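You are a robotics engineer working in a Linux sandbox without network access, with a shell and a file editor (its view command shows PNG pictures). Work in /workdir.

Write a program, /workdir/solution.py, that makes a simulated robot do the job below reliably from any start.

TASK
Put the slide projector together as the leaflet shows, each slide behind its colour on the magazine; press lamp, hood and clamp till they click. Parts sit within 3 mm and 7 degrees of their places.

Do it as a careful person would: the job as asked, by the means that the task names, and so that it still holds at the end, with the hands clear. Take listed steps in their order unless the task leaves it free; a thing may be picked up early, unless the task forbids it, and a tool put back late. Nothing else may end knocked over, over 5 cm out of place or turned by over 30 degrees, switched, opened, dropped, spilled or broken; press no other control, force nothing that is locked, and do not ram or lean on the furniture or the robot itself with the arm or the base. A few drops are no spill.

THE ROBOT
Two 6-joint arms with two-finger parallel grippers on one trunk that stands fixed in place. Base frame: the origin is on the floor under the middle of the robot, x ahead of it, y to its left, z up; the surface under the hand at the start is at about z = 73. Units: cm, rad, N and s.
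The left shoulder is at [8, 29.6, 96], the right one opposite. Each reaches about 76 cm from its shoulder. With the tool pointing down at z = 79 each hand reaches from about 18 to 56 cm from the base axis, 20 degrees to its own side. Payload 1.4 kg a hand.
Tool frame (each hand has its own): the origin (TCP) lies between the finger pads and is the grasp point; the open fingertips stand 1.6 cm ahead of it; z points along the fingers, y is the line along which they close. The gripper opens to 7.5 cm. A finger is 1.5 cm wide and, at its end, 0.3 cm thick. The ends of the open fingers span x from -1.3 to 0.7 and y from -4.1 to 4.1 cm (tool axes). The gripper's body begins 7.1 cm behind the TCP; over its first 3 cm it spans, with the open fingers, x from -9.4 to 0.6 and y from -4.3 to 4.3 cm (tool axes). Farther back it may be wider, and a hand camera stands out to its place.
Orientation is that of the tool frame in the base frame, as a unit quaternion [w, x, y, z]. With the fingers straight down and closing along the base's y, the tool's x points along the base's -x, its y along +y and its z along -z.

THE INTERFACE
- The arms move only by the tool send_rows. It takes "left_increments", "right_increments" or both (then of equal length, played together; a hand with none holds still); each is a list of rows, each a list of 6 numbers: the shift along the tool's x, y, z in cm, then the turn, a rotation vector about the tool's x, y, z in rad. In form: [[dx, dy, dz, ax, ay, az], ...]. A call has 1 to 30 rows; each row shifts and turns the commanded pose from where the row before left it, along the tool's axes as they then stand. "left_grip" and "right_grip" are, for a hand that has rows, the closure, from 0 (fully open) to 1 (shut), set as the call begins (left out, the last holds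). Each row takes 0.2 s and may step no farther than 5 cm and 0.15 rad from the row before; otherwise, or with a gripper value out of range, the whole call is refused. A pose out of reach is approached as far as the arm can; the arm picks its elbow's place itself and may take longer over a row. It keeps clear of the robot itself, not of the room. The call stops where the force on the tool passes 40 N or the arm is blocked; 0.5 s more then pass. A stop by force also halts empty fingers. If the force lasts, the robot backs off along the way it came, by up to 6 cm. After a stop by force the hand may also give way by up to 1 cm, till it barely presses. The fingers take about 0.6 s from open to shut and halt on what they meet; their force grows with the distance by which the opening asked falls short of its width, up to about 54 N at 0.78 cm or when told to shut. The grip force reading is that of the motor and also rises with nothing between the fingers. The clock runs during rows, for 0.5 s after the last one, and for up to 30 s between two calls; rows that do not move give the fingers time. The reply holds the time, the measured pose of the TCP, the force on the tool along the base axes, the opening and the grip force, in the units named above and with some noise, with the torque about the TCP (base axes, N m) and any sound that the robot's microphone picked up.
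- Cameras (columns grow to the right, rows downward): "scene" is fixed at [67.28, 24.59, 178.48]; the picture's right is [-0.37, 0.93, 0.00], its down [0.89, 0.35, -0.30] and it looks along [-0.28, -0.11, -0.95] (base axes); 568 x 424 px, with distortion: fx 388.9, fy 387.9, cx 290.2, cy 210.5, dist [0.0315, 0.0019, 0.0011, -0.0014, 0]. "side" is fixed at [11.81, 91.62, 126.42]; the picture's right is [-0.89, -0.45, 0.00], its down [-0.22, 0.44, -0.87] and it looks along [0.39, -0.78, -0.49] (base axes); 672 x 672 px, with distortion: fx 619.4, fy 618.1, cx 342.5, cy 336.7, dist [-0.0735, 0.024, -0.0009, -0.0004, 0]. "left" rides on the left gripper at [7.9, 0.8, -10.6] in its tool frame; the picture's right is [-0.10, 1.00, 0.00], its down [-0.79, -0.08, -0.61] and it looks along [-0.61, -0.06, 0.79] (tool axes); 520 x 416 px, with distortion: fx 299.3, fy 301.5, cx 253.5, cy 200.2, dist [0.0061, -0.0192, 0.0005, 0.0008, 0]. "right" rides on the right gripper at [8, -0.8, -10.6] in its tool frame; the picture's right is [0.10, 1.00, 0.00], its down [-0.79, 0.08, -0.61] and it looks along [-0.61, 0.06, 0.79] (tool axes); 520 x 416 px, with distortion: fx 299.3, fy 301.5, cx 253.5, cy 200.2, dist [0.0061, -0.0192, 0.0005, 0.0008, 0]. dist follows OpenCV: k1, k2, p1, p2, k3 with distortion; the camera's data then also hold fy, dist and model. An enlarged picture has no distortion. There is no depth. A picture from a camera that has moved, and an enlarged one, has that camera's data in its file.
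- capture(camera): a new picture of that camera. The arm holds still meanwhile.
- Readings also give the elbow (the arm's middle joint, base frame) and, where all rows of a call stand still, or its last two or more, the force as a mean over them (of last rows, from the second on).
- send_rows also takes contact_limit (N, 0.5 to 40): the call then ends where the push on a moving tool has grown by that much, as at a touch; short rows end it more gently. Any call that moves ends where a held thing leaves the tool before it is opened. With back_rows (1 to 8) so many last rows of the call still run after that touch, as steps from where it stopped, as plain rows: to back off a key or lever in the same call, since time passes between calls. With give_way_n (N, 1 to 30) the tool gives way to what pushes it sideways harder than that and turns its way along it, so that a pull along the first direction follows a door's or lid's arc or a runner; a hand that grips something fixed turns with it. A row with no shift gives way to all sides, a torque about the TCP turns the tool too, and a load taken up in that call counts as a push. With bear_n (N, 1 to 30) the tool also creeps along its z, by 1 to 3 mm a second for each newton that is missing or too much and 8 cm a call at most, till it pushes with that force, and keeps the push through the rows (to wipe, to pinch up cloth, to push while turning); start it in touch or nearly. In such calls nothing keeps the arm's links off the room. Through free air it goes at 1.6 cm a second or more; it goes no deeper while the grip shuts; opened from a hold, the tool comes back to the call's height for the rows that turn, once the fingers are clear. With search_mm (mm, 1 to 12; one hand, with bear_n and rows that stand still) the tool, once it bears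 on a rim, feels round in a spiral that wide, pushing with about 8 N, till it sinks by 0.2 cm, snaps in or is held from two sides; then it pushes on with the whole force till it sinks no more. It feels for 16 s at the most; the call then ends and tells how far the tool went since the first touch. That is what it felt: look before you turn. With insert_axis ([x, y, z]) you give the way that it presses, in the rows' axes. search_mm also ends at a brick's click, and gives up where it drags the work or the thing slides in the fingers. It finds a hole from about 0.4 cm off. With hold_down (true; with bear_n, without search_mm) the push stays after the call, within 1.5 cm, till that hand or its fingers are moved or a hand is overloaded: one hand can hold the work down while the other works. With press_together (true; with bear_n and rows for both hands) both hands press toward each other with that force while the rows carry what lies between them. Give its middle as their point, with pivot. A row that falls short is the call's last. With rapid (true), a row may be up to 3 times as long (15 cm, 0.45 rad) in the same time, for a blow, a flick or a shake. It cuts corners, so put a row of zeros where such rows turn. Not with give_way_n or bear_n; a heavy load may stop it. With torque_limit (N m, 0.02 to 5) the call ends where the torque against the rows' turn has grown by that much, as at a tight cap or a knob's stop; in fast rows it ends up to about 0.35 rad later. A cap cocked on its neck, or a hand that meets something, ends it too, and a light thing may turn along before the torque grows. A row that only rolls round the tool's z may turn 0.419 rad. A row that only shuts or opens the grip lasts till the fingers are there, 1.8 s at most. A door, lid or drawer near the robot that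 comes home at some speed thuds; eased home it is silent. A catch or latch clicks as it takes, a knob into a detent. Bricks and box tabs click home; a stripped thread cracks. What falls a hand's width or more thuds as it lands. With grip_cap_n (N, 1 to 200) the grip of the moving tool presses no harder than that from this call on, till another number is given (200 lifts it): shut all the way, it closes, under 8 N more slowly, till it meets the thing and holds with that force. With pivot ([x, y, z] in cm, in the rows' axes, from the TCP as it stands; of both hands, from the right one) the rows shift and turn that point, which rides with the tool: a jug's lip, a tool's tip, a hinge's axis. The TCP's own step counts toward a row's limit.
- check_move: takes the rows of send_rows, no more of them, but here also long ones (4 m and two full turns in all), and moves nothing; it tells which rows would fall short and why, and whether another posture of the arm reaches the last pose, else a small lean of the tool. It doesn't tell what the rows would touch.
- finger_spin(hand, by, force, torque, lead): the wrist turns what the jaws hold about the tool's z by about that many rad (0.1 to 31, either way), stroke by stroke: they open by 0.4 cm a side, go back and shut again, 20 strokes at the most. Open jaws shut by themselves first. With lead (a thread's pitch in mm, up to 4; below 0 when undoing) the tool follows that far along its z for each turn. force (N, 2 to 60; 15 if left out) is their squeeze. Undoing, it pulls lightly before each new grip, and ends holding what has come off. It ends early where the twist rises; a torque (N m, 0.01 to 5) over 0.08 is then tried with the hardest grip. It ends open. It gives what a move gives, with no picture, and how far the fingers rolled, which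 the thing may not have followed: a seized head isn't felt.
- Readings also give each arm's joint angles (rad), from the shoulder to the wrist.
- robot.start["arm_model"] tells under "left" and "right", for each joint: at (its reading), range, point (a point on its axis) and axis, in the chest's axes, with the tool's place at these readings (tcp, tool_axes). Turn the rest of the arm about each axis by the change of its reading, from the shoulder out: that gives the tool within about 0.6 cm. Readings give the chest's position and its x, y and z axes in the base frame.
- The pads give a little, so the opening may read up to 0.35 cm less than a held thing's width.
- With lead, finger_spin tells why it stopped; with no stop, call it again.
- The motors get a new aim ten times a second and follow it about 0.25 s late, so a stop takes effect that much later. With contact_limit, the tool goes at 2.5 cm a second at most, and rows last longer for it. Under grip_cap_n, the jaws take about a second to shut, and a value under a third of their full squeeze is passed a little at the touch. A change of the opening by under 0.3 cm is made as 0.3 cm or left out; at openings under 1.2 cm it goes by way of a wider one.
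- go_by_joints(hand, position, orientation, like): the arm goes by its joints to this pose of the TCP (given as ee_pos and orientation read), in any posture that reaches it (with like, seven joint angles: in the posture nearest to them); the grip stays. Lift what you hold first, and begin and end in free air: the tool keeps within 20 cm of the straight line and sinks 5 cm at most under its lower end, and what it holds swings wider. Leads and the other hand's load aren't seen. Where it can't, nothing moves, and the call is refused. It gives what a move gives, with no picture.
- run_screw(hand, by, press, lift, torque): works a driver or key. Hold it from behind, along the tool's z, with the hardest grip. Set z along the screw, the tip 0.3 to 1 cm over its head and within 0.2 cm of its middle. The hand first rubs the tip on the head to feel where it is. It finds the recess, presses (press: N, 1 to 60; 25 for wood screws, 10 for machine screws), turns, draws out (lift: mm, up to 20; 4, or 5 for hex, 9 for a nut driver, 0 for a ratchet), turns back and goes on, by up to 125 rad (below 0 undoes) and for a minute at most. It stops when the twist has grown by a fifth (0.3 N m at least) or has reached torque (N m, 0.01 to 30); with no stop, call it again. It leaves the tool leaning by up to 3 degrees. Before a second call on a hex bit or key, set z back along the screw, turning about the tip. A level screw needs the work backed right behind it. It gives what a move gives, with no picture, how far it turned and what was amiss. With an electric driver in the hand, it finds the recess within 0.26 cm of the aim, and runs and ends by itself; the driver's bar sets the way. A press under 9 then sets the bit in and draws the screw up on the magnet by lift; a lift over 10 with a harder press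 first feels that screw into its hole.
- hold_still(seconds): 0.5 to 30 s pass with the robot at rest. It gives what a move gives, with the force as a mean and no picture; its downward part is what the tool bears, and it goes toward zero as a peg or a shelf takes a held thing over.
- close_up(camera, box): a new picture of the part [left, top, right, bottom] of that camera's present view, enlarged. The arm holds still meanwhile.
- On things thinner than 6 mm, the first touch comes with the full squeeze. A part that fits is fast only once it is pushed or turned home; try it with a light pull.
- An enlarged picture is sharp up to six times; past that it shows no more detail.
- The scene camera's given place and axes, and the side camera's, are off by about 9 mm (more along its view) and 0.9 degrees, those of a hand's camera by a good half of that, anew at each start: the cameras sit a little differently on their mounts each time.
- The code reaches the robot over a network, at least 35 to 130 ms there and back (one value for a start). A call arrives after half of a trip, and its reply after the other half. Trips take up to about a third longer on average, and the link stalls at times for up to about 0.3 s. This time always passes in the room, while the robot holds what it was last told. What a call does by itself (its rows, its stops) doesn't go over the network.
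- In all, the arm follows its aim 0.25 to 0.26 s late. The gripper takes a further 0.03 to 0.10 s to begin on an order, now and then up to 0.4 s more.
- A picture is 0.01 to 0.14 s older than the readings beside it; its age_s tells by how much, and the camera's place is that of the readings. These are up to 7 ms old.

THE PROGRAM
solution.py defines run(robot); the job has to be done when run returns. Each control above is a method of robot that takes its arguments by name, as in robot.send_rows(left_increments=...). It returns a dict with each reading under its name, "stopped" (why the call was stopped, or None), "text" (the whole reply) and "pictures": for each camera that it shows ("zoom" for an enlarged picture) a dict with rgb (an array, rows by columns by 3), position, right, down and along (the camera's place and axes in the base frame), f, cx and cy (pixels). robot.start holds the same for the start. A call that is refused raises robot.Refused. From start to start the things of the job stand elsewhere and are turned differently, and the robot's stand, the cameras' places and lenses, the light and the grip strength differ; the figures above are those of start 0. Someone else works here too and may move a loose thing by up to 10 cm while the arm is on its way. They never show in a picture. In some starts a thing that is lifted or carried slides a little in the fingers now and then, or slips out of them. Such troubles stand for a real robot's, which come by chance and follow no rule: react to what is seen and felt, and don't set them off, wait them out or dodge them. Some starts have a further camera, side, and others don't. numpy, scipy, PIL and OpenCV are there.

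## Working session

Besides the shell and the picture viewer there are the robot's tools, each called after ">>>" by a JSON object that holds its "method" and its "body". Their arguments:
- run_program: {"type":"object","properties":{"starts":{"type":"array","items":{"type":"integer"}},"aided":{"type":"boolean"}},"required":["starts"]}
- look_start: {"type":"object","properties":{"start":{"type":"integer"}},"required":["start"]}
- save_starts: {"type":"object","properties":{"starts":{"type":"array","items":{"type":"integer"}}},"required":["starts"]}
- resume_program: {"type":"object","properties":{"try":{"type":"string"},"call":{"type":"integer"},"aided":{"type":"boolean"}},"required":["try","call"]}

Start 0 reads:
clock: 0.0
left_ee_pos: [31.15, 24.35, 96.03]
left_orientation: [0.0, -0.001, 1.0, 0.001]
left_wrist_force: [-0.8, 0.3, -1.0]
left_moment: [0.03, 0.0, -0.04]
left_opening: 7.49
left_grasp_force: 0.1
left_joint angles: [0.19, 0.112, 0.0, 1.784, 1.246, 1.573, 0.192]
left_elbow: [10.9, 29.09, 122.2]
right_ee_pos: [32.1, -9.13, 95.99]
right_orientation: [0.001, -0.001, 1.0, -0.002]
right_wrist_force: [-1.0, -0.4, -0.2]
right_moment: [0.0, -0.01, 0.02]
right_opening: 7.49
right_grasp_force: 0.1
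right_joint angles: [0.602, 0.379, 0.0, 1.45, 1.312, 1.574, 0.6]
right_elbow: [15.69, -23.27, 120.51]
chest position: [0.01, -0.01, 96.01]
chest axes: [[1.0, -0.0004, 0.0], [0.0004, 1.0, 0.0], [0.0, 0.0, 1.0]]
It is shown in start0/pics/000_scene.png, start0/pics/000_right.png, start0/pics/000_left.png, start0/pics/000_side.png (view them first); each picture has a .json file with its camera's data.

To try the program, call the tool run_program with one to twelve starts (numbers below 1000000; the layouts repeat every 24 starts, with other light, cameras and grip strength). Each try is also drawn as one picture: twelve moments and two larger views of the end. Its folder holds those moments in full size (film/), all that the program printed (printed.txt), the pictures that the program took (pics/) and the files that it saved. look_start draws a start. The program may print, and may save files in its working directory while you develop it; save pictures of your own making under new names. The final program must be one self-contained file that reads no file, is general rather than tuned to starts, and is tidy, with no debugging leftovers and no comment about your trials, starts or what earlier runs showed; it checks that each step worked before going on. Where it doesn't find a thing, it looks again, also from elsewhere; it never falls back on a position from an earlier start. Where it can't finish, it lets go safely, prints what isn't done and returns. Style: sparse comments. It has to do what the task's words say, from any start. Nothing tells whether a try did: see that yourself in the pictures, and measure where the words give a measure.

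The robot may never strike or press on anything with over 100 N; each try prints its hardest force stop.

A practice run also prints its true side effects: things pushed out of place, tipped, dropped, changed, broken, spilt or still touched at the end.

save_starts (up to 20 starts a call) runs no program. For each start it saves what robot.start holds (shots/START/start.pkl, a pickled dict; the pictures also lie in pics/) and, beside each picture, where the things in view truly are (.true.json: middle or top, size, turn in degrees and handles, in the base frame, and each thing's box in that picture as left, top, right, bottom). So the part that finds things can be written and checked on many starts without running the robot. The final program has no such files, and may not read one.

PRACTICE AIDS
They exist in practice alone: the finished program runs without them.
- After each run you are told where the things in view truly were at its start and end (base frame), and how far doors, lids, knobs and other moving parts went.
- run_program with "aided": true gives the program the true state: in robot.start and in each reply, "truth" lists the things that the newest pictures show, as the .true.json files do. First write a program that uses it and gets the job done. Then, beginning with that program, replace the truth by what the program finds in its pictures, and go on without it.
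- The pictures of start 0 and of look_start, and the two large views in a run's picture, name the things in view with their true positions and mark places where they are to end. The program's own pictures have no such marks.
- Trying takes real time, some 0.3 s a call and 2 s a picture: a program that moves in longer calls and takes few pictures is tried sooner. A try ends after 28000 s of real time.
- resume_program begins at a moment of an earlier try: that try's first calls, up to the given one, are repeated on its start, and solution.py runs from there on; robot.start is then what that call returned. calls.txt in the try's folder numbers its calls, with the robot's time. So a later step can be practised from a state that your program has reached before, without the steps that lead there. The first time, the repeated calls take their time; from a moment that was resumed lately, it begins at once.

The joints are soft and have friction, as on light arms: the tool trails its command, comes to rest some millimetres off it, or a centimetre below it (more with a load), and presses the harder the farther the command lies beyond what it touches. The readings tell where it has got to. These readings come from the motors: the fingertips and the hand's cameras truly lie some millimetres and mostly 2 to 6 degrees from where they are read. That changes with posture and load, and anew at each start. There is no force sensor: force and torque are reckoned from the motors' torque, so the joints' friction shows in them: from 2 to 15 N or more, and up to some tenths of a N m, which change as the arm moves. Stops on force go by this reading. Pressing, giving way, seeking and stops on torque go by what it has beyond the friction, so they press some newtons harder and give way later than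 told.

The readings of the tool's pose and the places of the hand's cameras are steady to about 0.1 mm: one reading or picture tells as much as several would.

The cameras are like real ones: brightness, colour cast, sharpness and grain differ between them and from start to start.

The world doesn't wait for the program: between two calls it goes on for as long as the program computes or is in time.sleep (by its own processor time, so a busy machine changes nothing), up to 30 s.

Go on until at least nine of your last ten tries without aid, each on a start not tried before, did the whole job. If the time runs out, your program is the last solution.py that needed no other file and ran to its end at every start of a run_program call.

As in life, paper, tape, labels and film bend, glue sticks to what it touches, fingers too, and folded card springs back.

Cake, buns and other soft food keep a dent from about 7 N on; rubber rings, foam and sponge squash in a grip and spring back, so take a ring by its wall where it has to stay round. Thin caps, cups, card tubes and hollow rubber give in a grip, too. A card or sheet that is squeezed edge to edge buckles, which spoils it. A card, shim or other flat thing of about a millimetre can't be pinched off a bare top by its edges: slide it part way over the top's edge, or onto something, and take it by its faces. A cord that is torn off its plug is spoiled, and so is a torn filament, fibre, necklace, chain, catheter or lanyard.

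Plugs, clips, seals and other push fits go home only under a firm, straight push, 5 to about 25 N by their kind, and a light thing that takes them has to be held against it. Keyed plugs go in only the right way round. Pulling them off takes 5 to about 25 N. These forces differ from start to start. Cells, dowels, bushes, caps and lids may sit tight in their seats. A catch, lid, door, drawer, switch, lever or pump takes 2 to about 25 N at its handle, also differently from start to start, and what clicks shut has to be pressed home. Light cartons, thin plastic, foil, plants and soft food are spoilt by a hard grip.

```bash
cd /workdir; ls -laR . | head -60; cat start0/pics/*.json; nproc; free -g; python3 -c "import cv2, numpy, scipy; print(cv2.__version__, numpy.__version__, scipy.__version__)"; pip list 2>/dev/null
```

```text
.:
total 16
drwxr-xr-x  4 agent agent 4096 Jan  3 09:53 .
drwxr-xr-x 22 root  root  4096 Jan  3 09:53 ..
drwxr-xr-x  2 agent agent 4096 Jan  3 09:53 pics
drwxr-xr-x  3 agent agent 4096 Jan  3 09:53 start0

./pics:
total 8
drwxr-xr-x 2 agent agent 4096 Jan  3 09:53 .
drwxr-xr-x 4 agent agent 4096 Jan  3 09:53 ..

./start0:
total 12
drwxr-xr-x 3 agent agent 4096 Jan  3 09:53 .
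drwxr-xr-x 4 agent agent 4096 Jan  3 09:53 ..
drwxr-xr-x 2 agent agent 4096 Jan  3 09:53 pics

./start0/pics:
total 1556
drwxr-xr-x 2 agent agent   4096 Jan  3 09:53 .
drwxr-xr-x 3 agent agent   4096 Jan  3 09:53 ..
-rw-r--r-- 1 agent agent    274 Jan  1  1970 000_left.json
-rw-r--r-- 1 agent agent 267750 Jan  1  1970 000_left.png
-rw-r--r-- 1 agent agent    272 Jan  1  1970 000_right.json
-rw-r--r-- 1 agent agent 277632 Jan  1  1970 000_right.png
-rw-r--r-- 1 agent agent    273 Jan  1  1970 000_scene.json
-rw-r--r-- 1 agent agent 373951 Jan  1  1970 000_scene.png
-rw-r--r-- 1 agent agent    275 Jan  1  1970 000_side.json
-rw-r--r-- 1 agent agent 642682 Jan  1  1970 000_side.png
{"position": [23.36, 25.1, 106.68], "right": [0.0945, 0.9955, 0.0035], "down": [0.7866, -0.0769, 0.6126], "along": [0.6102, -0.0551, -0.7903], "f": 299.3, "cx": 253.5, "cy": 200.2, "fy": 301.5, "dist": [0.0061, -0.0192, 0.0005, 0.0008, 0], "model": "radial", "age_s": 0.089}{"position": [24.06, -9.85, 106.56], "right": [-0.1006, 0.995, -0.0026], "down": [0.7851, 0.081, 0.614], "along": [0.6111, 0.0598, -0.7892], "f": 299.3, "cx": 253.5, "cy": 200.2, "fy": 301.5, "dist": [0.0061, -0.0192, 0.0005, 0.0008, 0], "model": "radial", "age_s": 0.117}{"position": [67.28, 24.59, 178.48], "right": [-0.3664, 0.9304, 0.0], "down": [0.887, 0.3493, -0.3019], "along": [-0.2809, -0.1106, -0.9533], "f": 388.9, "cx": 290.2, "cy": 210.5, "fy": 387.9, "dist": [0.0315, 0.0019, 0.0011, -0.0014, 0], "model": "radial", "age_s": 0.111}{"position": [11.81, 91.62, 126.42], "right": [-0.8918, -0.4525, 0.0], "down": [-0.2217, 0.437, -0.8717], "along": [0.3944, -0.7773, -0.4901], "f": 619.4, "cx": 342.5, "cy": 336.7, "fy": 618.1, "dist": [-0.0735, 0.024, -0.0009, -0.0004, 0], "model": "radial", "age_s": 0.097}2
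               total        used        free      shared  buff/cache   available
Mem:               3           0           3           0           0           3
Swap:              0           0           0
4.12.0 2.3.5 1.16.1
```

View /workdir/start0/pics/000_scene.png

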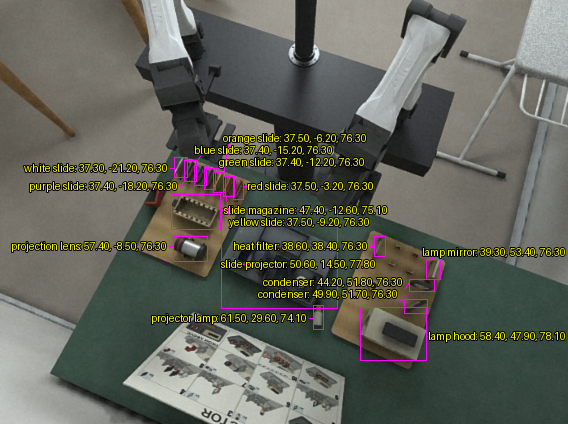

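View /workdir/start0/pics/000_right.png

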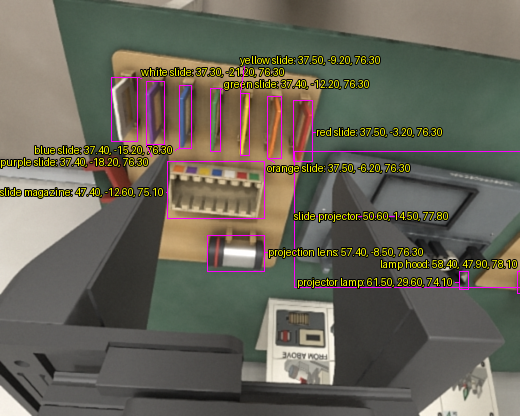

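View /workdir/start0/pics/000_left.png

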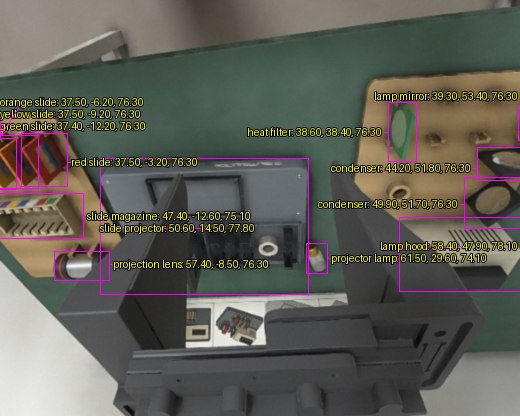

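View /workdir/start0/pics/000_side.png

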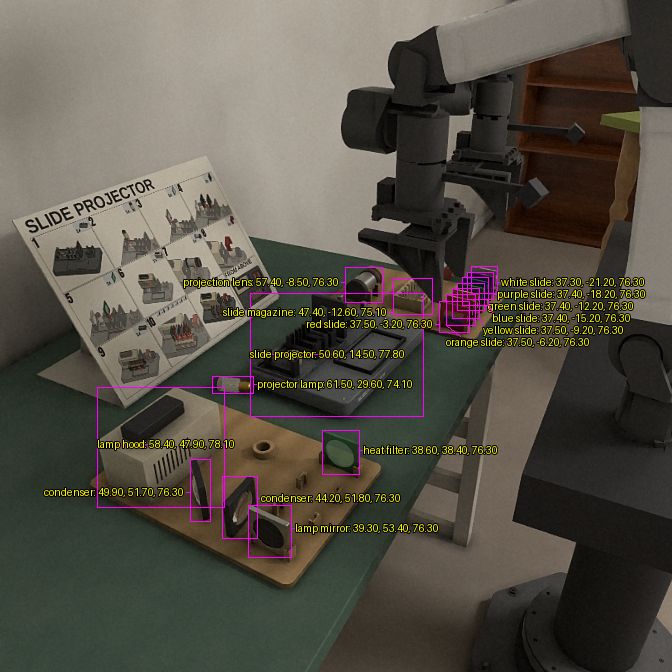

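>>> {"method": "save_starts", "body": {"starts": [0,1,2,3,4,5,6,7,8,9,10,11,12,13,14,15,16,17,18,19]}}

```text
shots/0: start.pkl, pics/000_scene.true.json, pics/000_right.true.json, pics/000_left.true.json, pics/000_side.true.json
shots/1: start.pkl, pics/000_scene.true.json, pics/000_right.true.json, pics/000_left.true.json, pics/000_side.true.json
shots/2: start.pkl, pics/000_scene.true.json, pics/000_right.true.json, pics/000_left.true.json, pics/000_side.true.json
shots/3: start.pkl, pics/000_scene.true.json, pics/000_right.true.json, pics/000_left.true.json, pics/000_side.true.json
shots/4: start.pkl, pics/000_scene.true.json, pics/000_right.true.json, pics/000_left.true.json, pics/000_side.true.json
shots/5: start.pkl, pics/000_scene.true.json, pics/000_right.true.json, pics/000_left.true.json, pics/000_side.true.json
shots/6: start.pkl, pics/000_scene.true.json, pics/000_right.true.json, pics/000_left.true.json, pics/000_side.true.json
shots/7: start.pkl, pics/000_scene.true.json, pics/000_right.true.json, pics/000_left.true.json, pics/000_side.true.json
shots/8: start.pkl, pics/000_scene.true.json, pics/000_right.true.json, pics/000_left.true.json, pics/000_side.true.json
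shots/9: start.pkl, pics/000_scene.true.json, pics/000_right.true.json, pics/000_left.true.json, pics/000_side.true.json
shots/10: start.pkl, pics/000_scene.true.json, pics/000_right.true.json, pics/000_left.true.json, pics/000_side.true.json
shots/11: start.pkl, pics/000_scene.true.json, pics/000_right.true.json, pics/000_left.true.json, pics/000_side.true.json
shots/12: start.pkl, pics/000_scene.true.json, pics/000_right.true.json, pics/000_left.true.json, pics/000_side.true.json
shots/13: start.pkl, pics/000_scene.true.json, pics/000_right.true.json, pics/000_left.true.json, pics/000_side.true.json
shots/14: start.pkl, pics/000_scene.true.json, pics/000_right.true.json, pics/000_left.true.json, pics/000_side.true.json
shots/15: start.pkl, pics/000_scene.true.json, pics/000_right.true.json, pics/000_left.true.json, pics/000_side.true.json
shots/16: start.pkl, pics/000_scene.true.json, pics/000_right.true.json, pics/000_left.true.json, pics/000_side.true.json
shots/17: start.pkl, pics/000_scene.true.json, pics/000_right.true.json, pics/000_left.true.json, pics/000_side.true.json
shots/18: start.pkl, pics/000_scene.true.json, pics/000_right.true.json, pics/000_left.true.json, pics/000_side.true.json
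shots/19: start.pkl, pics/000_scene.true.json, pics/000_right.true.json, pics/000_left.true.json, pics/000_side.true.json
```

>>> {"method": "save_starts", "body": {"starts": [20,21,22,23,24,25,26,27,28,29,30,31,32,33,34,35,36,37,38,39]}}

```text
shots/20: start.pkl, pics/000_scene.true.json, pics/000_right.true.json, pics/000_left.true.json, pics/000_side.true.json
shots/21: start.pkl, pics/000_scene.true.json, pics/000_right.true.json, pics/000_left.true.json, pics/000_side.true.json
shots/22: start.pkl, pics/000_scene.true.json, pics/000_right.true.json, pics/000_left.true.json, pics/000_side.true.json
shots/23: start.pkl, pics/000_scene.true.json, pics/000_right.true.json, pics/000_left.true.json, pics/000_side.true.json
shots/24: start.pkl, pics/000_scene.true.json, pics/000_right.true.json, pics/000_left.true.json, pics/000_side.true.json
shots/25: start.pkl, pics/000_scene.true.json, pics/000_right.true.json, pics/000_left.true.json, pics/000_side.true.json
shots/26: start.pkl, pics/000_scene.true.json, pics/000_right.true.json, pics/000_left.true.json, pics/000_side.true.json
shots/27: start.pkl, pics/000_scene.true.json, pics/000_right.true.json, pics/000_left.true.json, pics/000_side.true.json
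shots/28: start.pkl, pics/000_scene.true.json, pics/000_right.true.json, pics/000_left.true.json, pics/000_side.true.json
shots/29: start.pkl, pics/000_scene.true.json, pics/000_right.true.json, pics/000_left.true.json, pics/000_side.true.json
shots/30: start.pkl, pics/000_scene.true.json, pics/000_right.true.json, pics/000_left.true.json, pics/000_side.true.json
shots/31: start.pkl, pics/000_scene.true.json, pics/000_right.true.json, pics/000_left.true.json, pics/000_side.true.json
shots/32: start.pkl, pics/000_scene.true.json, pics/000_right.true.json, pics/000_left.true.json, pics/000_side.true.json
shots/33: start.pkl, pics/000_scene.true.json, pics/000_right.true.json, pics/000_left.true.json, pics/000_side.true.json
shots/34: start.pkl, pics/000_scene.true.json, pics/000_right.true.json, pics/000_left.true.json, pics/000_side.true.json
shots/35: start.pkl, pics/000_scene.true.json, pics/000_right.true.json, pics/000_left.true.json, pics/000_side.true.json
shots/36: start.pkl, pics/000_scene.true.json, pics/000_right.true.json, pics/000_left.true.json, pics/000_side.true.json
shots/37: start.pkl, pics/000_scene.true.json, pics/000_right.true.json, pics/000_left.true.json, pics/000_side.true.json
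shots/38: start.pkl, pics/000_scene.true.json, pics/000_right.true.json, pics/000_left.true.json, pics/000_side.true.json
shots/39: start.pkl, pics/000_scene.true.json, pics/000_right.true.json, pics/000_left.true.json, pics/000_side.true.json
```

```bash
cd /workdir; ls shots/0 shots/0/pics; cat shots/0/pics/000_scene.true.json; python3 -c "
import pickle
d=pickle.load(open('shots/0/start.pkl','rb'))
for k,v in d.items():
    if k=='pictures':
        for c,p in v.items(): print(c,{a:(b.shape if hasattr(b,'shape') and a=='rgb' else b) for a,b in p.items()})
    else: print(k,repr(v))
"
```

```text
shots/0:
pics
start.pkl

shots/0/pics:
000_left.json
000_left.png
000_left.true.json
000_right.json
000_right.png
000_right.true.json
000_scene.json
000_scene.png
000_scene.true.json
000_side.json
000_side.png
000_side.true.json
{"time_s": 0.0, "things": [{"name": "slide projector", "centre": [50.6, 14.5, 77.8], "size": [27.0, 17.6, 9.6], "yaw": -94.0, "tilt": 0, "foot_top_z": [73.0, 82.6], "box": [221, 209, 337, 308]}, {"name": "lamp mirror", "centre": [39.3, 53.4, 76.3], "size": [0.6, 5.0, 5.0], "yaw": -93.0, "tilt": 0, "foot_top_z": [73.8, 78.8], "box": [426, 259, 440, 279]}, {"name": "condenser", "centre": [49.9, 51.7, 76.3], "size": [1.5, 5.0, 5.0], "yaw": 49.0, "tilt": 0, "foot_top_z": [73.8, 78.8], "box": [404, 299, 427, 313]}, {"name": "heat filter", "centre": [38.6, 38.4, 76.3], "size": [0.4, 5.0, 5.0], "yaw": -93.0, "tilt": 0, "foot_top_z": [73.8, 78.8], "box": [374, 236, 385, 256]}, {"name": "condenser", "centre": [44.2, 51.8, 76.3], "size": [1.5, 5.0, 5.0], "yaw": 1.0, "tilt": 0, "foot_top_z": [73.8, 78.8], "box": [409, 279, 434, 291]}, {"name": "projection lens", "centre": [57.4, -8.5, 76.3], "size": [7.7, 4.4, 4.4], "yaw": -91.0, "tilt": 1, "foot_top_z": [74.0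, 78.6], "box": [173, 236, 207, 261]}, {"name": "slide magazine", "centre": [47.4, -12.6, 75.1], "size": [12.8, 5.7, 2.6], "yaw": -91.0, "tilt": 0, "foot_top_z": [73.8, 76.4], "box": [171, 194, 220, 229]}, {"name": "green slide", "centre": [37.4, -12.2, 76.3], "size": [0.3, 5.0, 5.0], "yaw": -91.0, "tilt": 0, "foot_top_z": [73.8, 78.8], "box": [204, 168, 215, 189]}, {"name": "red slide", "centre": [37.5, -3.2, 76.3], "size": [0.3, 5.0, 5.0], "yaw": -91.0, "tilt": 0, "foot_top_z": [73.8, 78.8], "box": [233, 179, 243, 199]}, {"name": "white slide", "centre": [37.3, -21.2, 76.3], "size": [0.3, 5.0, 5.0], "yaw": -91.0, "tilt": 0, "foot_top_z": [73.8, 78.8], "box": [174, 157, 187, 177]}, {"name": "blue slide", "centre": [37.4, -15.2, 76.3], "size": [0.3, 5.0, 5.0], "yaw": -91.0, "tilt": 0, "foot_top_z": [73.8, 78.8], "box": [194, 165, 206, 185]}, {"name": "yellow slide", "centre": [37.5, -9.2, 76.3], "size": [0.3, 5.0, 5.0], "yaw": -91.0, "tilt": 0, "foot_top_z": [73.8, 78.8], "box": [213, 172, 225, 192]}, {"name": "purple slide", "centre": [37.4, -18.2, 76.3], "size": [0.3, 5.0, 5.0], "yaw": -91.0, "tilt": 0, "foot_top_z": [73.8, 78.8], "box": [184, 160, 196, 181]}, {"name": "orange slide", "centre": [37.5, -6.2, 76.3], "size": [0.3, 5.0, 5.0], "yaw": -91.0, "tilt": 0, "foot_top_z": [73.8, 78.8], "box": [223, 176, 234, 196]}, {"name": "projector lamp", "centre": [61.5, 29.6, 74.1], "size": [2.2, 2.2, 6.0], "yaw": 106.0, "tilt": 90, "foot_top_z": [72.6, 75.7], "box": [313, 305, 323, 329]}, {"name": "lamp hood", "centre": [58.4, 47.9, 78.1], "size": [13.2, 7.4, 8.6], "yaw": -93.0, "tilt": 0, "foot_top_z": [73.8, 82.4], "box": [360, 307, 426, 360]}]}stopped None
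text 'clock: 0.0\nleft_ee_pos: [31.15, 24.35, 96.03]\nleft_orientation: [0.0, -0.001, 1.0, 0.001]\nleft_wrist_force: [-0.8, 0.3, -1.0]\nleft_moment: [0.03, 0.0, -0.04]\nleft_opening: 7.49\nleft_grasp_force: 0.1\nleft_joint angles: [0.19, 0.112, 0.0, 1.784, 1.246, 1.573, 0.192]\nleft_elbow: [10.9, 29.09, 122.2]\nright_ee_pos: [32.1, -9.13, 95.99]\nright_orientation: [0.001, -0.001, 1.0, -0.002]\nright_wrist_force: [-1.0, -0.4, -0.2]\nright_moment: [0.0, -0.01, 0.02]\nright_opening: 7.49\nright_grasp_force: 0.1\nright_joint angles: [0.602, 0.379, 0.0, 1.45, 1.312, 1.574, 0.6]\nright_elbow: [15.69, -23.27, 120.51]\nchest position: [0.01, -0.01, 96.01]\nchest axes: [[1.0, -0.0004, 0.0], [0.0004, 1.0, 0.0], [0.0, 0.0, 1.0]]'
clock 0.0
left_ee_pos [31.15, 24.35, 96.03]
left_orientation [0.0, -0.001, 1.0, 0.001]
left_wrist_force [-0.8, 0.3, -1.0]
left_moment [0.03, 0.0, -0.04]
left_opening 7.49
left_grasp_force 0.1
left_joint angles [0.19, 0.112, 0.0, 1.784, 1.246, 1.573, 0.192]
left_elbow [10.9, 29.09, 122.2]
right_ee_pos [32.1, -9.13, 95.99]
right_orientation [0.001, -0.001, 1.0, -0.002]
right_wrist_force [-1.0, -0.4, -0.2]
right_moment [0.0, -0.01, 0.02]
right_opening 7.49
right_grasp_force 0.1
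right_joint angles [0.602, 0.379, 0.0, 1.45, 1.312, 1.574, 0.6]
right_elbow [15.69, -23.27, 120.51]
chest position [0.01, -0.01, 96.01]
chest axes [[1.0, -0.0004, 0.0], [0.0004, 1.0, 0.0], [0.0, 0.0, 1.0]]
scene {'position': array([ 67.28,  24.59, 178.48]), 'right': array([-0.3664,  0.9304,  0.    ]), 'down': array([ 0.887 ,  0.3493, -0.3019]), 'along': array([-0.2809, -0.1106, -0.9533]), 'f': 388.9, 'cx': 290.2, 'cy': 210.5, 'fy': 387.9, 'dist': array([ 0.0315,  0.0019,  0.0011, -0.0014,  0.    ]), 'model': 'radial', 'age_s': 0.111, 'rgb': (424, 568, 3)}
right {'position': array([ 24.06,  -9.85, 106.56]), 'right': array([-0.1006,  0.995 , -0.0026]), 'down': array([0.7851, 0.081 , 0.614 ]), 'along': array([ 0.6111,  0.0598, -0.7892]), 'f': 299.3, 'cx': 253.5, 'cy': 200.2, 'fy': 301.5, 'dist': array([ 0.0061, -0.0192,  0.0005,  0.0008,  0.    ]), 'model': 'radial', 'age_s': 0.117, 'rgb': (416, 520, 3)}
left {'position': array([ 23.36,  25.1 , 106.68]), 'right': array([0.0945, 0.9955, 0.0035]), 'down': array([ 0.7866, -0.0769,  0.6126]), 'along': array([ 0.6102, -0.0551, -0.7903]), 'f': 299.3, 'cx': 253.5, 'cy': 200.2, 'fy': 301.5, 'dist': array([ 0.0061, -0.0192,  0.0005,  0.0008,  0.    ]), 'model': 'radial', 'age_s': 0.089, 'rgb': (416, 520, 3)}
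side {'position': array([ 11.81,  91.62, 126.42]), 'right': array([-0.8918, -0.4525,  0.    ]), 'down': array([-0.2217,  0.437 , -0.8717]), 'along': array([ 0.3944, -0.7773, -0.4901]), 'f': 619.4, 'cx': 342.5, 'cy': 336.7, 'fy': 618.1, 'dist': array([-0.0735,  0.024 , -0.0009, -0.0004,  0.    ]), 'model': 'radial', 'age_s': 0.097, 'rgb': (672, 672, 3)}
arm_model {'left': {'at': [0.18972, 0.11222, 0.00017, 1.78442, 1.24564, 1.57324, 0.19146], 'range': [[-2.58309, 3.01942], [-1.53589, 2.05949], [0.0, 0.0], [0.03491, 3.05433], [-1.53589, 1.53589], [0.03491, 3.10669], [-2.05949, 2.05949]], 'point': [[6.0, 30.0, -4.09], [7.96, 29.62, 0.0], [7.96, 29.62, 0.0], [10.87, 29.06, 26.23], [35.55, 24.33, 24.07], [39.42, 23.58, 16.67], [35.54, 24.34, 13.14]], 'axis': [[0.0, 0.0, -1.0], [0.1885, 0.9821, 0.0], [0.0, 0.0, 0.0], [0.1885, 0.9821, 0.0], [0.1885, 0.9821, 0.0], [0.9821, -0.1885, -0.0008], [0.0003, -0.0025, 1.0]], 'slides': [False, False, False, False, False, False, False], 'tcp': [31.14, 24.36, 0.04], 'tool_axes': [[-1.0, -0.0019, 0.0003], [-0.0019, 1.0, 0.0025], [-0.0003, 0.0025, -1.0]]}, 'right': {'at': [0.60231, 0.37909, 0.0, 1.45089, 1.31231, 1.57464, 0.60004], 'range': [[-2.58309, 3.01942], [-1.53589, 2.05949], [0.0, 0.0], [0.03491, 3.05433], [-1.53589, 1.53589], [0.03491, 3.10669], [-2.05949, 2.05949]], 'point': [[6.0, -30.0, -4.09], [7.65, -28.86, 0.0], [7.65, -28.86, 0.0], [15.7, -23.33, 24.53], [36.48, -9.04, 24.04], [39.73, -6.81, 16.64], [36.48, -9.06, 13.11]], 'axis': [[0.0, 0.0, 1.0], [-0.5666, 0.824, 0.0], [0.0, 0.0, 0.0], [-0.5666, 0.824, 0.0], [-0.5666, 0.824, 0.0], [-0.824, -0.5666, 0.0007], [0.0015, -0.0035, -1.0]], 'slides': [False, False, False, False, False, False, False], 'tcp': [32.1, -9.11, 0.01], 'tool_axes': [[-1.0, -0.0022, -0.0015], [-0.0022, 1.0,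 -0.0035], [0.0015, -0.0035, -1.0]]}}
```

```bash
cd /workdir; python3 -c "
import json,pickle
for s in range(40):
    t=json.load(open(f'shots/{s}/pics/000_scene.true.json'))['things']
    d=pickle.load(open(f'shots/{s}/start.pkl','rb'))
    print('---',s, d['left_ee_pos'], d['right_ee_pos'], d['chest position'], list(d['pictures']), d['pictures']['scene']['position'], d['pictures']['scene']['f'], d['pictures']['scene']['rgb'].shape, d['pictures']['left']['f'], d['pictures']['left']['rgb'].shape)
    if s<26:
      for x in t: print('   ',x['name'],x['centre'],x['size'],x['yaw'],x['tilt'], {k:v for k,v in x.items() if k not in ('name','centre','size','yaw','tilt','box','foot_top_z')} or '')
" > layout.txt; grep -e --- layout.txt; head -120 layout.txt
```

```text
--- 0 [31.15, 24.35, 96.03] [32.1, -9.13, 95.99] [0.01, -0.01, 96.01] ['scene', 'right', 'left', 'side'] [ 67.28  24.59 178.48] 388.9 (424, 568, 3) 299.3 (416, 520, 3)
--- 1 [30.92, 12.84, 96.06] [27.17, -44.64, 101.18] [0.0, 0.0, 95.99] ['scene', 'right', 'left', 'side'] [ 15.1   34.52 182.22] 450.1 (424, 568, 3) 299.3 (416, 520, 3)
--- 2 [27.07, 4.42, 96.26] [28.86, -26.84, 101.89] [-0.0, 0.0, 96.01] ['scene', 'right', 'left', 'side'] [ 54.71  -9.66 216.76] 568.4 (424, 568, 3) 299.3 (416, 520, 3)
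--- 3 [24.72, 47.91, 99.92] [27.43, -44.49, 99.83] [-0.01, 0.01, 96.01] ['scene', 'right', 'left', 'side'] [ 28.32 -17.16 183.87] 361.9 (424, 568, 3) 299.3 (416, 520, 3)
--- 4 [26.27, 45.77, 100.79] [25.95, -46.79, 99.73] [-0.01, -0.01, 96.0] ['scene', 'right', 'left', 'side'] [ 25.19   3.31 184.92] 420.0 (424, 568, 3) 299.3 (416, 520, 3)
--- 5 [26.32, 46.46, 96.02] [26.22, -46.21, 95.91] [-0.02, -0.01, 96.01] ['scene', 'right', 'left', 'side'] [ 26.82 -17.39 186.69] 374.3 (424, 568, 3) 299.3 (416, 520, 3)
--- 6 [35.26, 18.24, 96.19] [26.21, -46.55, 100.54] [0.0, 0.01, 96.01] ['scene', 'right', 'left', 'side'] [ 17.58  27.83 182.03] 454.6 (424, 568, 3) 299.3 (416, 520, 3)
--- 7 [26.71, 45.84, 96.09] [25.69, -46.63, 102.04] [-0.02, 0.0, 96.02] ['scene', 'right', 'left', 'side'] [ 24.49  29.28 181.34] 458.6 (424, 568, 3) 299.3 (416, 520, 3)
--- 8 [29.44, 41.12, 95.85] [31.85, -23.21, 96.04] [0.0, 0.0, 96.0] ['scene', 'right', 'left', 'side'] [ 10.57  15.71 176.21] 426.6 (424, 568, 3) 299.3 (416, 520, 3)
--- 9 [31.36, 23.78, 96.05] [28.86, -42.07, 95.73] [-0.01, 0.01, 96.03] ['scene', 'right', 'left', 'side'] [ 18.3   36.46 180.96] 448.3 (424, 568, 3) 299.3 (416, 520, 3)
--- 10 [24.66, 48.26, 96.0] [30.5, -13.27, 96.01] [0.01, -0.02, 95.99] ['scene', 'right', 'left', 'side'] [ 59.29   6.31 186.73] 452.5 (424, 568, 3) 299.3 (416, 520, 3)
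--- 11 [27.6, 44.14, 99.01] [33.91, -20.29, 96.13] [-0.01, -0.01, 96.01] ['scene', 'right', 'left', 'side'] [ 60.08  -4.55 185.23] 450.8 (424, 568, 3) 299.3 (416, 520, 3)
--- 12 [31.22, 11.58, 96.07] [29.32, -15.67, 99.27] [0.02, -0.0, 96.02] ['scene', 'right', 'left', 'side'] [ 62.45   2.6  179.41] 523.8 (424, 568, 3) 299.3 (416, 520, 3)
--- 13 [32.08, 9.72, 96.09] [23.77, -49.32, 98.5] [-0.0, 0.0, 95.99] ['scene', 'right', 'left', 'side'] [ 50.36 -18.02 186.75] 430.6 (424, 568, 3) 299.3 (416, 520, 3)
--- 14 [28.11, 43.31, 95.88] [33.85, -20.38, 96.14] [0.0, -0.02, 96.0] ['scene', 'right', 'left', 'side'] [ 70.84  17.68 179.63] 365.5 (424, 568, 3) 299.3 (416, 520, 3)
--- 15 [30.19, 14.29, 101.25] [29.0, -16.62, 98.37] [-0.0, 0.01, 96.0] ['scene', 'right', 'left', 'side'] [ 59.94 -26.32 181.22] 423.7 (424, 568, 3) 299.3 (416, 520, 3)
--- 16 [28.17, 43.39, 99.41] [34.04, -19.84, 96.01] [-0.01, -0.0, 96.0] ['scene', 'right', 'left', 'side'] [ 69.7  -21.25 179.58] 408.2 (424, 568, 3) 299.3 (416, 520, 3)
--- 17 [29.4, 16.12, 99.85] [27.18, -44.74, 100.73] [0.0, 0.02, 96.0] ['scene', 'right', 'left', 'side'] [  0.7   10.26 217.61] 568.4 (424, 568, 3) 299.3 (416, 520, 3)
--- 18 [22.99, 49.92, 99.21] [28.82, -42.61, 95.87] [0.01, -0.0, 96.01] ['scene', 'right', 'left', 'side'] [ -4.35  21.36 216.94] 568.4 (424, 568, 3) 299.3 (416, 520, 3)
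--- 19 [26.76, 45.31, 99.77] [28.89, -16.69, 100.11] [-0.0, -0.0, 96.0] ['scene', 'right', 'left', 'side'] [ 10.46  20.07 180.4 ] 489.7 (424, 568, 3) 299.3 (416, 520, 3)
--- 20 [28.32, 43.08, 99.32] [32.62, -22.15, 96.14] [-0.01, -0.01, 96.02] ['scene', 'right', 'left', 'side'] [ 69.53 -25.94 218.88] 550.0 (424, 568, 3) 299.3 (416, 520, 3)
--- 21 [30.98, 11.99, 96.39] [35.72, -22.87, 95.9] [0.01, -0.01, 96.0] ['scene', 'right', 'left', 'side'] [ 27.17  29.72 175.79] 440.6 (424, 568, 3) 299.3 (416, 520, 3)
--- 22 [27.71, 44.26, 95.88] [35.53, -17.18, 96.0] [0.0, -0.0, 96.0] ['scene', 'right', 'left', 'side'] [ 34.71 -28.88 179.78] 355.1 (424, 568, 3) 299.3 (416, 520, 3)
--- 23 [30.66, 12.75, 96.21] [27.3, -44.64, 95.97] [0.02, -0.02, 95.99] ['scene', 'right', 'left', 'side'] [ 47.97  -8.04 187.82] 445.7 (424, 568, 3) 299.3 (416, 520, 3)
--- 24 [30.9, 24.48, 96.04] [26.63, -5.86, 100.94] [-0.0, -0.0, 96.0] ['scene', 'right', 'left', 'side'] [ 53.42  31.11 180.29] 341.9 (424, 568, 3) 299.3 (416, 520, 3)
--- 25 [24.97, 47.8, 95.91] [30.28, -13.78, 96.05] [0.02, 0.02, 96.0] ['scene', 'right', 'left', 'side'] [ 58.86  35.15 183.65] 370.1 (424, 568, 3) 299.3 (416, 520, 3)
--- 26 [27.32, 2.21, 98.98] [33.4, -20.88, 96.02] [-0.0, -0.01, 95.98] ['scene', 'right', 'left', 'side'] [ 70.66 -19.87 176.01] 481.4 (424, 568, 3) 299.3 (416, 520, 3)
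--- 27 [35.2, 18.11, 96.02] [31.36, -11.47, 96.04] [-0.02, 0.01, 96.0] ['scene', 'right', 'left', 'side'] [ 76.56  18.25 180.13] 557.5 (424, 568, 3) 299.3 (416, 520, 3)
--- 28 [30.29, 14.14, 102.31] [35.35, -17.42, 96.0] [-0.0, -0.02, 95.98] ['scene', 'right', 'left', 'side'] [ 63.98 -20.13 181.15] 452.5 (424, 568, 3) 299.3 (416, 520, 3)
--- 29 [31.69, 10.13, 96.08] [26.31, -46.31, 98.41] [0.01, 0.02, 96.01] ['scene', 'right', 'left', 'side'] [ 30.61   9.73 189.98] 421.6 (424, 568, 3) 299.3 (416, 520, 3)
--- 30 [26.2, 46.14, 99.18] [25.91, -46.18, 101.11] [0.02, 0.02, 95.99] ['scene', 'right', 'left', 'side'] [ 17.04   1.45 185.22] 419.8 (424, 568, 3) 299.3 (416, 520, 3)
--- 31 [31.9, 9.5, 96.2] [35.05, -18.44, 96.09] [0.01, 0.01, 96.0] ['scene', 'right', 'left', 'side'] [ 65.91   8.95 219.87] 568.4 (424, 568, 3) 299.3 (416, 520, 3)
--- 32 [27.09, 3.77, 100.01] [29.18, -26.49, 96.04] [0.0, -0.01, 96.0] ['scene', 'right', 'left', 'side'] [ 55.65 -37.64 174.95] 392.0 (424, 568, 3) 299.3 (416, 520, 3)
--- 33 [34.24, 19.68, 96.02] [28.92, -42.1, 97.96] [0.0, 0.01, 95.99] ['scene', 'right', 'left', 'side'] [ 20.12  19.96 185.16] 440.2 (424, 568, 3) 299.3 (416, 520, 3)
--- 34 [30.46, 54.64, 96.14] [27.48, -44.31, 99.91] [0.0, 0.0, 95.99] ['scene', 'right', 'left', 'side'] [  7.82  16.11 184.26] 435.8 (424, 568, 3) 299.3 (416, 520, 3)
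--- 35 [30.66, 12.89, 96.17] [30.81, -12.91, 96.17] [0.01, -0.0, 96.01] ['scene', 'right', 'left', 'side'] [ 73.67 -20.47 215.2 ] 568.4 (424, 568, 3) 299.3 (416, 520, 3)
--- 36 [30.23, 13.97, 96.08] [25.71, -8.73, 99.17] [-0.0, -0.02, 96.0] ['scene', 'right', 'left', 'side'] [ 54.69  14.52 180.95] 408.6 (424, 568, 3) 299.3 (416, 520, 3)
--- 37 [28.15, 43.18, 95.91] [33.93, -20.01, 96.12] [-0.02, 0.02, 95.99] ['scene', 'right', 'left', 'side'] [ 78.46 -22.71 178.72] 440.0 (424, 568, 3) 299.3 (416, 520, 3)
--- 38 [28.17, 43.36, 97.95] [33.34, -21.19, 96.13] [-0.0, -0.01, 96.0] ['scene', 'right', 'left', 'side'] [ 59.74 -38.57 212.58] 503.1 (424, 568, 3) 299.3 (416, 520, 3)
--- 39 [35.21, 17.76, 96.01] [30.8, -12.72, 99.68] [-0.0, 0.01, 96.01] ['scene', 'right', 'left', 'side'] [ 72.54  22.68 217.06] 559.6 (424, 568, 3) 299.3 (416, 520, 3)
--- 0 [31.15, 24.35, 96.03] [32.1, -9.13, 95.99] [0.01, -0.01, 96.01] ['scene', 'right', 'left', 'side'] [ 67.28  24.59 178.48] 388.9 (424, 568, 3) 299.3 (416, 520, 3)
    slide projector [50.6, 14.5, 77.8] [27.0, 17.6, 9.6] -94.0 0 
    lamp mirror [39.3, 53.4, 76.3] [0.6, 5.0, 5.0] -93.0 0 
    condenser [49.9, 51.7, 76.3] [1.5, 5.0, 5.0] 49.0 0 
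    heat filter [38.6, 38.4, 76.3] [0.4, 5.0, 5.0] -93.0 0 
    condenser [44.2, 51.8, 76.3] [1.5, 5.0, 5.0] 1.0 0 
    projection lens [57.4, -8.5, 76.3] [7.7, 4.4, 4.4] -91.0 1 
    slide magazine [47.4, -12.6, 75.1] [12.8, 5.7, 2.6] -91.0 0 
    green slide [37.4, -12.2, 76.3] [0.3, 5.0, 5.0] -91.0 0 
    red slide [37.5, -3.2, 76.3] [0.3, 5.0, 5.0] -91.0 0 
    white slide [37.3, -21.2, 76.3] [0.3, 5.0, 5.0] -91.0 0 
    blue slide [37.4, -15.2, 76.3] [0.3, 5.0, 5.0] -91.0 0 
    yellow slide [37.5, -9.2, 76.3] [0.3, 5.0, 5.0] -91.0 0 
    purple slide [37.4, -18.2, 76.3] [0.3, 5.0, 5.0] -91.0 0 
    orange slide [37.5, -6.2, 76.3] [0.3, 5.0, 5.0] -91.0 0 
    projector lamp [61.5, 29.6, 74.1] [2.2, 2.2, 6.0] 106.0 90 
    lamp hood [58.4, 47.9, 78.1] [13.2, 7.4, 8.6] -93.0 0 
--- 1 [30.92, 12.84, 96.06] [27.17, -44.64, 101.18] [0.0, 0.0, 95.99] ['scene', 'right', 'left', 'side'] [ 15.1   34.52 182.22] 450.1 (424, 568, 3) 299.3 (416, 520, 3)
    slide projector [49.2, 12.1, 77.8] [27.0, 17.6, 9.6] -98.0 0 
    lamp mirror [37.9, 47.2, 76.3] [0.6, 5.0, 5.0] -89.0 0 
    condenser [46.8, 39.5, 76.3] [1.5, 5.0, 5.0] 70.0 0 
    heat filter [38.2, 32.2, 76.3] [0.4, 5.0, 5.0] -89.0 0 
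    condenser [48.4, 54.8, 73.7] [1.5, 5.0, 5.0] -66.0 91 
    projection lens [58.3, -3.9, 75.2] [7.7, 4.4, 4.4] -157.0 76 
    slide magazine [49.0, -18.3, 75.1] [12.8, 5.7, 2.6] -90.0 0 
    green slide [39.0, -18.0, 76.3] [0.3, 5.0, 5.0] -90.0 0 
    red slide [39.0, -9.0, 76.3] [0.3, 5.0, 5.0] -90.0 0 
    white slide [39.0, -27.0, 76.3] [0.3, 5.0, 5.0] -90.0 0 
    blue slide [39.0, -21.0, 76.3] [0.3, 5.0, 5.0] -90.0 0 
    yellow slide [39.0, -15.0, 76.3] [0.3, 5.0, 5.0] -90.0 0 
    purple slide [39.0, -24.0, 76.3] [0.3, 5.0, 5.0] -90.0 0 
    orange slide [39.0, -12.0, 76.3] [0.3, 5.0, 5.0] -90.0 0 
    projector lamp [48.4, 29.7, 74.9] [2.2, 2.2, 6.0] 92.0 90 
    lamp hood [59.4, 36.4, 78.1] [13.2, 7.4, 8.6] -87.0 0 
--- 2 [27.07, 4.42, 96.26] [28.86, -26.84, 101.89] [-0.0, 0.0, 96.01] ['scene', 'right', 'left', 'side'] [ 54.71  -9.66 216.76] 568.4 (424, 568, 3) 299.3 (416, 520, 3)
    slide projector [46.5, -2.1, 77.8] [27.0, 17.6, 9.6] -92.0 0 
    lamp mirror [33.0, 31.9, 76.3] [0.6, 5.0, 5.0] -89.0 0 
    condenser [44.6, 26.5, 76.3] [1.5, 5.0, 5.0] 40.0 0 
    heat filter [33.4, 16.9, 76.3] [0.4, 5.0, 5.0] -89.0 0 
    condenser [39.4, 22.8, 76.3] [1.5, 5.0, 5.0] -172.0 0 
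    projection lens [53.8, -29.6, 76.3] [7.7, 4.4, 4.4] -94.0 1 
    slide magazine [43.5, -33.1, 75.1] [12.8, 5.7, 2.6] -94.0 0 
    green slide [33.6, -32.0, 76.3] [0.3, 5.0, 5.0] -94.0 0 
    red slide [34.3, -23.0, 76.3] [0.3, 5.0, 5.0] -94.0 0 
    white slide [32.9, -41.0, 76.3] [0.3, 5.0, 5.0] -94.0 0 
    blue slide [33.4, -35.0, 76.3] [0.3, 5.0, 5.0] -94.0 0 
    yellow slide [33.8, -29.0, 76.3] [0.3, 5.0, 5.0] -94.0 0 
    purple slide [33.1, -38.0, 76.3] [0.3, 5.0, 5.0] -94.0 0 
    orange slide [34.1, -26.0, 76.3] [0.3, 5.0, 5.0] -94.0 0 
    projector lamp [30.0, 4.7, 74.1] [2.2, 2.2, 6.0] -95.0 90 
    lamp hood [57.6, 25.6, 78.1] [13.2, 7.4, 8.6] 0.0 0 
--- 3 [24.72, 47.91, 99.92] [27.43, -44.49, 99.83] [-0.01, 0.01, 96.01] ['scene', 'right', 'left', 'side'] [ 28.32 -17.16 183.87] 361.9 (424, 568, 3) 299.3 (416, 520, 3)
    slide projector [49.5, 11.0, 77.8] [27.0, 17.6, 9.6] -90.0 0 
    lamp mirror [37.1, 47.4, 76.3] [0.6, 5.0, 5.0] -87.0 0 
    condenser [42.5, 48.4, 76.3] [1.5, 5.0, 5.0] 23.0 0 
    heat filter [37.9, 32.4, 76.3] [0.4, 5.0, 5.0] -87.0 0 
    condenser [39.0, 39.0, 76.3] [1.5, 5.0, 5.0] -171.0 0 
    projection lens [59.1, -5.0, 75.2] [7.7, 4.4, 4.4] -179.0 101 
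    slide magazine [49.2, -18.1, 75.1] [12.8, 5.7, 2.6] -88.0 0 
    green slide [39.2, -18.1, 76.3] [0.3, 5.0, 5.0] -88.0 0 
    red slide [38.9, -9.1, 76.3] [0.3, 5.0, 5.0] -88.0 0 
    white slide [39.5, -27.1, 76.3] [0.3, 5.0, 5.0] -88.0 0 
    blue slide [39.3, -21.1, 76.3] [0.3, 5.0, 5.0] -88.0 0 
    yellow slide [39.1, -15.1, 76.3] [0.3, 5.0, 5.0] -88.0 0 
    purple slide [39.4, -24.1, 76.3] [0.3, 5.0, 5.0] -88.0 0 
    orange slide [39.0, -12.1, 76.3] [0.3, 5.0, 5.0] -88.0 0 
    projector lamp [47.3, 30.3, 74.9] [2.2, 2.2, 6.0] 3.0 90 
    lamp hood [58.8, 42.2, 78.1] [13.2, 7.4, 8.6] 81.0 0 
--- 4 [26.27, 45.77, 100.79] [25.95, -46.79, 99.73] [-0.01, -0.01, 96.0] ['scene', 'right', 'left', 'side'] [ 25.19   3.31 184.92] 420.0 (424, 568, 3) 299.3 (416, 520, 3)
    slide projector [54.0, 6.6, 77.8] [27.0, 17.6, 9.6] -88.0 0 
    lamp mirror [43.4, 42.6, 76.3] [0.6, 5.0, 5.0] -94.0 0 
    condenser [46.7, 38.8, 76.3] [1.5, 5.0, 5.0] -88.0 0 
    heat filter [42.4, 27.6, 76.3] [0.4, 5.0, 5.0] -94.0 0 
    condenser [54.2, 42.0, 76.3] [1.5, 5.0, 5.0] -27.0 0 
    projection lens [66.7, -13.3, 75.8] [7.7, 4.4, 4.4] 155.0 15 
    slide magazine [52.6, -22.5, 75.1] [12.8, 5.7, 2.6] -88.0 0 
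    green slide [42.6, -22.5, 76.3] [0.3, 5.0, 5.0] -88.0 0 
    red slide [42.4, -13.5, 76.3] [0.3, 5.0, 5.0] -88.0 0 
    white slide [42.8, -31.5, 76.3] [0.3, 5.0, 5.0] -88.0 0 
    blue slide [42.7, -25.5, 76.3] [0.3, 5.0, 5.0] -88.0 0 
    yellow slide [42.5, -19.5, 76.3] [0.3, 5.0, 5.0] -88.0 0 
    purple slide [42.8, -28.5, 76.3] [0.3, 5.0, 5.0] -88.0 0 
    orange slide [42.4, -16.5, 76.3] [0.3, 5.0, 5.0] -88.0 0 
    projector lamp [49.5, 25.1, 74.9] [2.2, 2.2, 6.0] 33.0 90 
    lamp hood [65.3, 35.2, 78.1] [13.2, 7.4, 8.6] 71.0 0 
--- 5 [26.32, 46.46, 96.02] [26.22, -46.21, 95.91] [-0.02, -0.01, 96.01] ['scene', 'right', 'left', 'side'] [ 26.82 -17.39 186.69] 374.3 (424, 568, 3) 299.3 (416, 520, 3)
    slide projector [59.3, 7.2, 77.8] [27.0, 17.6, 9.6] -89.0 0 
    lamp mirror [49.0, 42.5, 76.3] [0.6, 5.0, 5.0] -90.0 0 
    condenser [56.6, 34.1, 76.3] [1.5, 5.0, 5.0] -4.0 0 
    heat filter [49.0, 27.5, 76.3] [0.4, 5.0, 5.0] -90.0 0 
    condenser [49.2, 49.8, 73.7] [1.5, 5.0, 5.0] -56.0 89 
    projection lens [67.8, -17.7, 76.3] [7.7, 4.4, 4.4] -91.0 1 
    slide magazine [57.8, -21.8, 75.1] [12.8, 5.7, 2.6] -91.0 0 
    green slide [47.8, -21.4, 76.3] [0.3, 5.0, 5.0] -91.0 0 
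    red slide [47.9, -12.4, 76.3] [0.3, 5.0, 5.0] -91.0 0 
    white slide [47.7, -30.4, 76.3] [0.3, 5.0, 5.0] -91.0 0 
    blue slide [47.8, -24.4, 76.3] [0.3, 5.0, 5.0] -91.0 0 
    yellow slide [47.8, -18.4, 76.3] [0.3, 5.0, 5.0] -91.0 0 
    purple slide [47.7, -27.4, 76.3] [0.3, 5.0, 5.0] -91.0 0 
    orange slide [47.9, -15.4, 76.3] [0.3, 5.0, 5.0] -91.0 0 
    projector lamp [56.0, 26.9, 74.9] [2.2, 2.2, 6.0] 98.0 90 
    lamp hood [76.1, 38.3, 78.0] [13.2, 7.4, 8.6] -128.0 6 
--- 6 [35.26, 18.24, 96.19] [26.21, -46.55, 100.54] [0.0, 0.01, 96.01] ['scene', 'right', 'left', 'side'] [ 17.58  27.83 182.03] 454.6 (424, 568, 3) 299.3 (416, 520, 3)
    slide projector [54.8, 7.5, 77.8] [27.0, 17.6, 9.6] 162.0 0 
    lamp mirror [43.4, 43.1, 76.3] [0.6, 5.0, 5.0] -93.0 0 
    condenser [57.4, 35.5, 76.3] [1.5, 5.0, 5.0] 164.0 0 
    heat filter [42.5, 28.1, 76.3] [0.4, 5.0, 5.0] -93.0 0 
    condenser [54.1, 48.8, 73.8] [1.5, 5.0, 5.0] 87.0 94 
    projection lens [64.4, -18.4, 76.3] [7.7, 4.4, 4.4] -90.0 1 
    slide magazine [56.0, -22.1, 75.1] [12.8, 5.7, 2.6] -103.0 0 
    green slide [44.4, -22.5, 76.3] [0.3, 5.0, 5.0] -90.0 0 
    red slide [44.4, -13.5, 76.3] [0.3, 5.0, 5.0] -90.0 0 
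    white slide [44.5, -31.5, 76.3] [0.3, 5.0, 5.0] -90.0 0 
    blue slide [44.5, -25.5, 76.3] [0.3, 5.0, 5.0] -90.0 0 
    yellow slide [44.4, -19.5, 76.3] [0.3, 5.0, 5.0] -90.0 0 
    purple slide [44.5, -28.5, 76.3] [0.3, 5.0, 5.0] -90.0 0 
    orange slide [44.4, -16.5, 76.3] [0.3, 5.0, 5.0] -90.0 0 
    projector lamp [58.1, 24.7, 74.9] [2.2, 2.2, 6.0] 71.0 90 
    lamp hood [66.7, 36.9, 78.1] [13.2, 7.4, 8.6] -125.0 0 
--- 7 [26.71, 45.84, 96.09] [25.69, -46.63, 102.04] [-0.02, 0.0, 96.02] ['scene', 'right', 'left', 'side'] [ 24.49  29.28 181.34] 458.6 (424, 568, 3) 299.3 (416, 520, 3)
```

```bash
cd /workdir; mkdir -p v; python3 -c "
import cv2,numpy as np
for k in range(2):
    ims=[cv2.resize(cv2.imread(f'shots/{s}/pics/000_scene.png'),(568,424)) for s in range(k*12,k*12+12)]
    cv2.imwrite(f'v/m{k}.png',np.vstack([np.hstack(ims[i*3:i*3+3]) for i in range(4)]))
"
```

```text
(no output)
```

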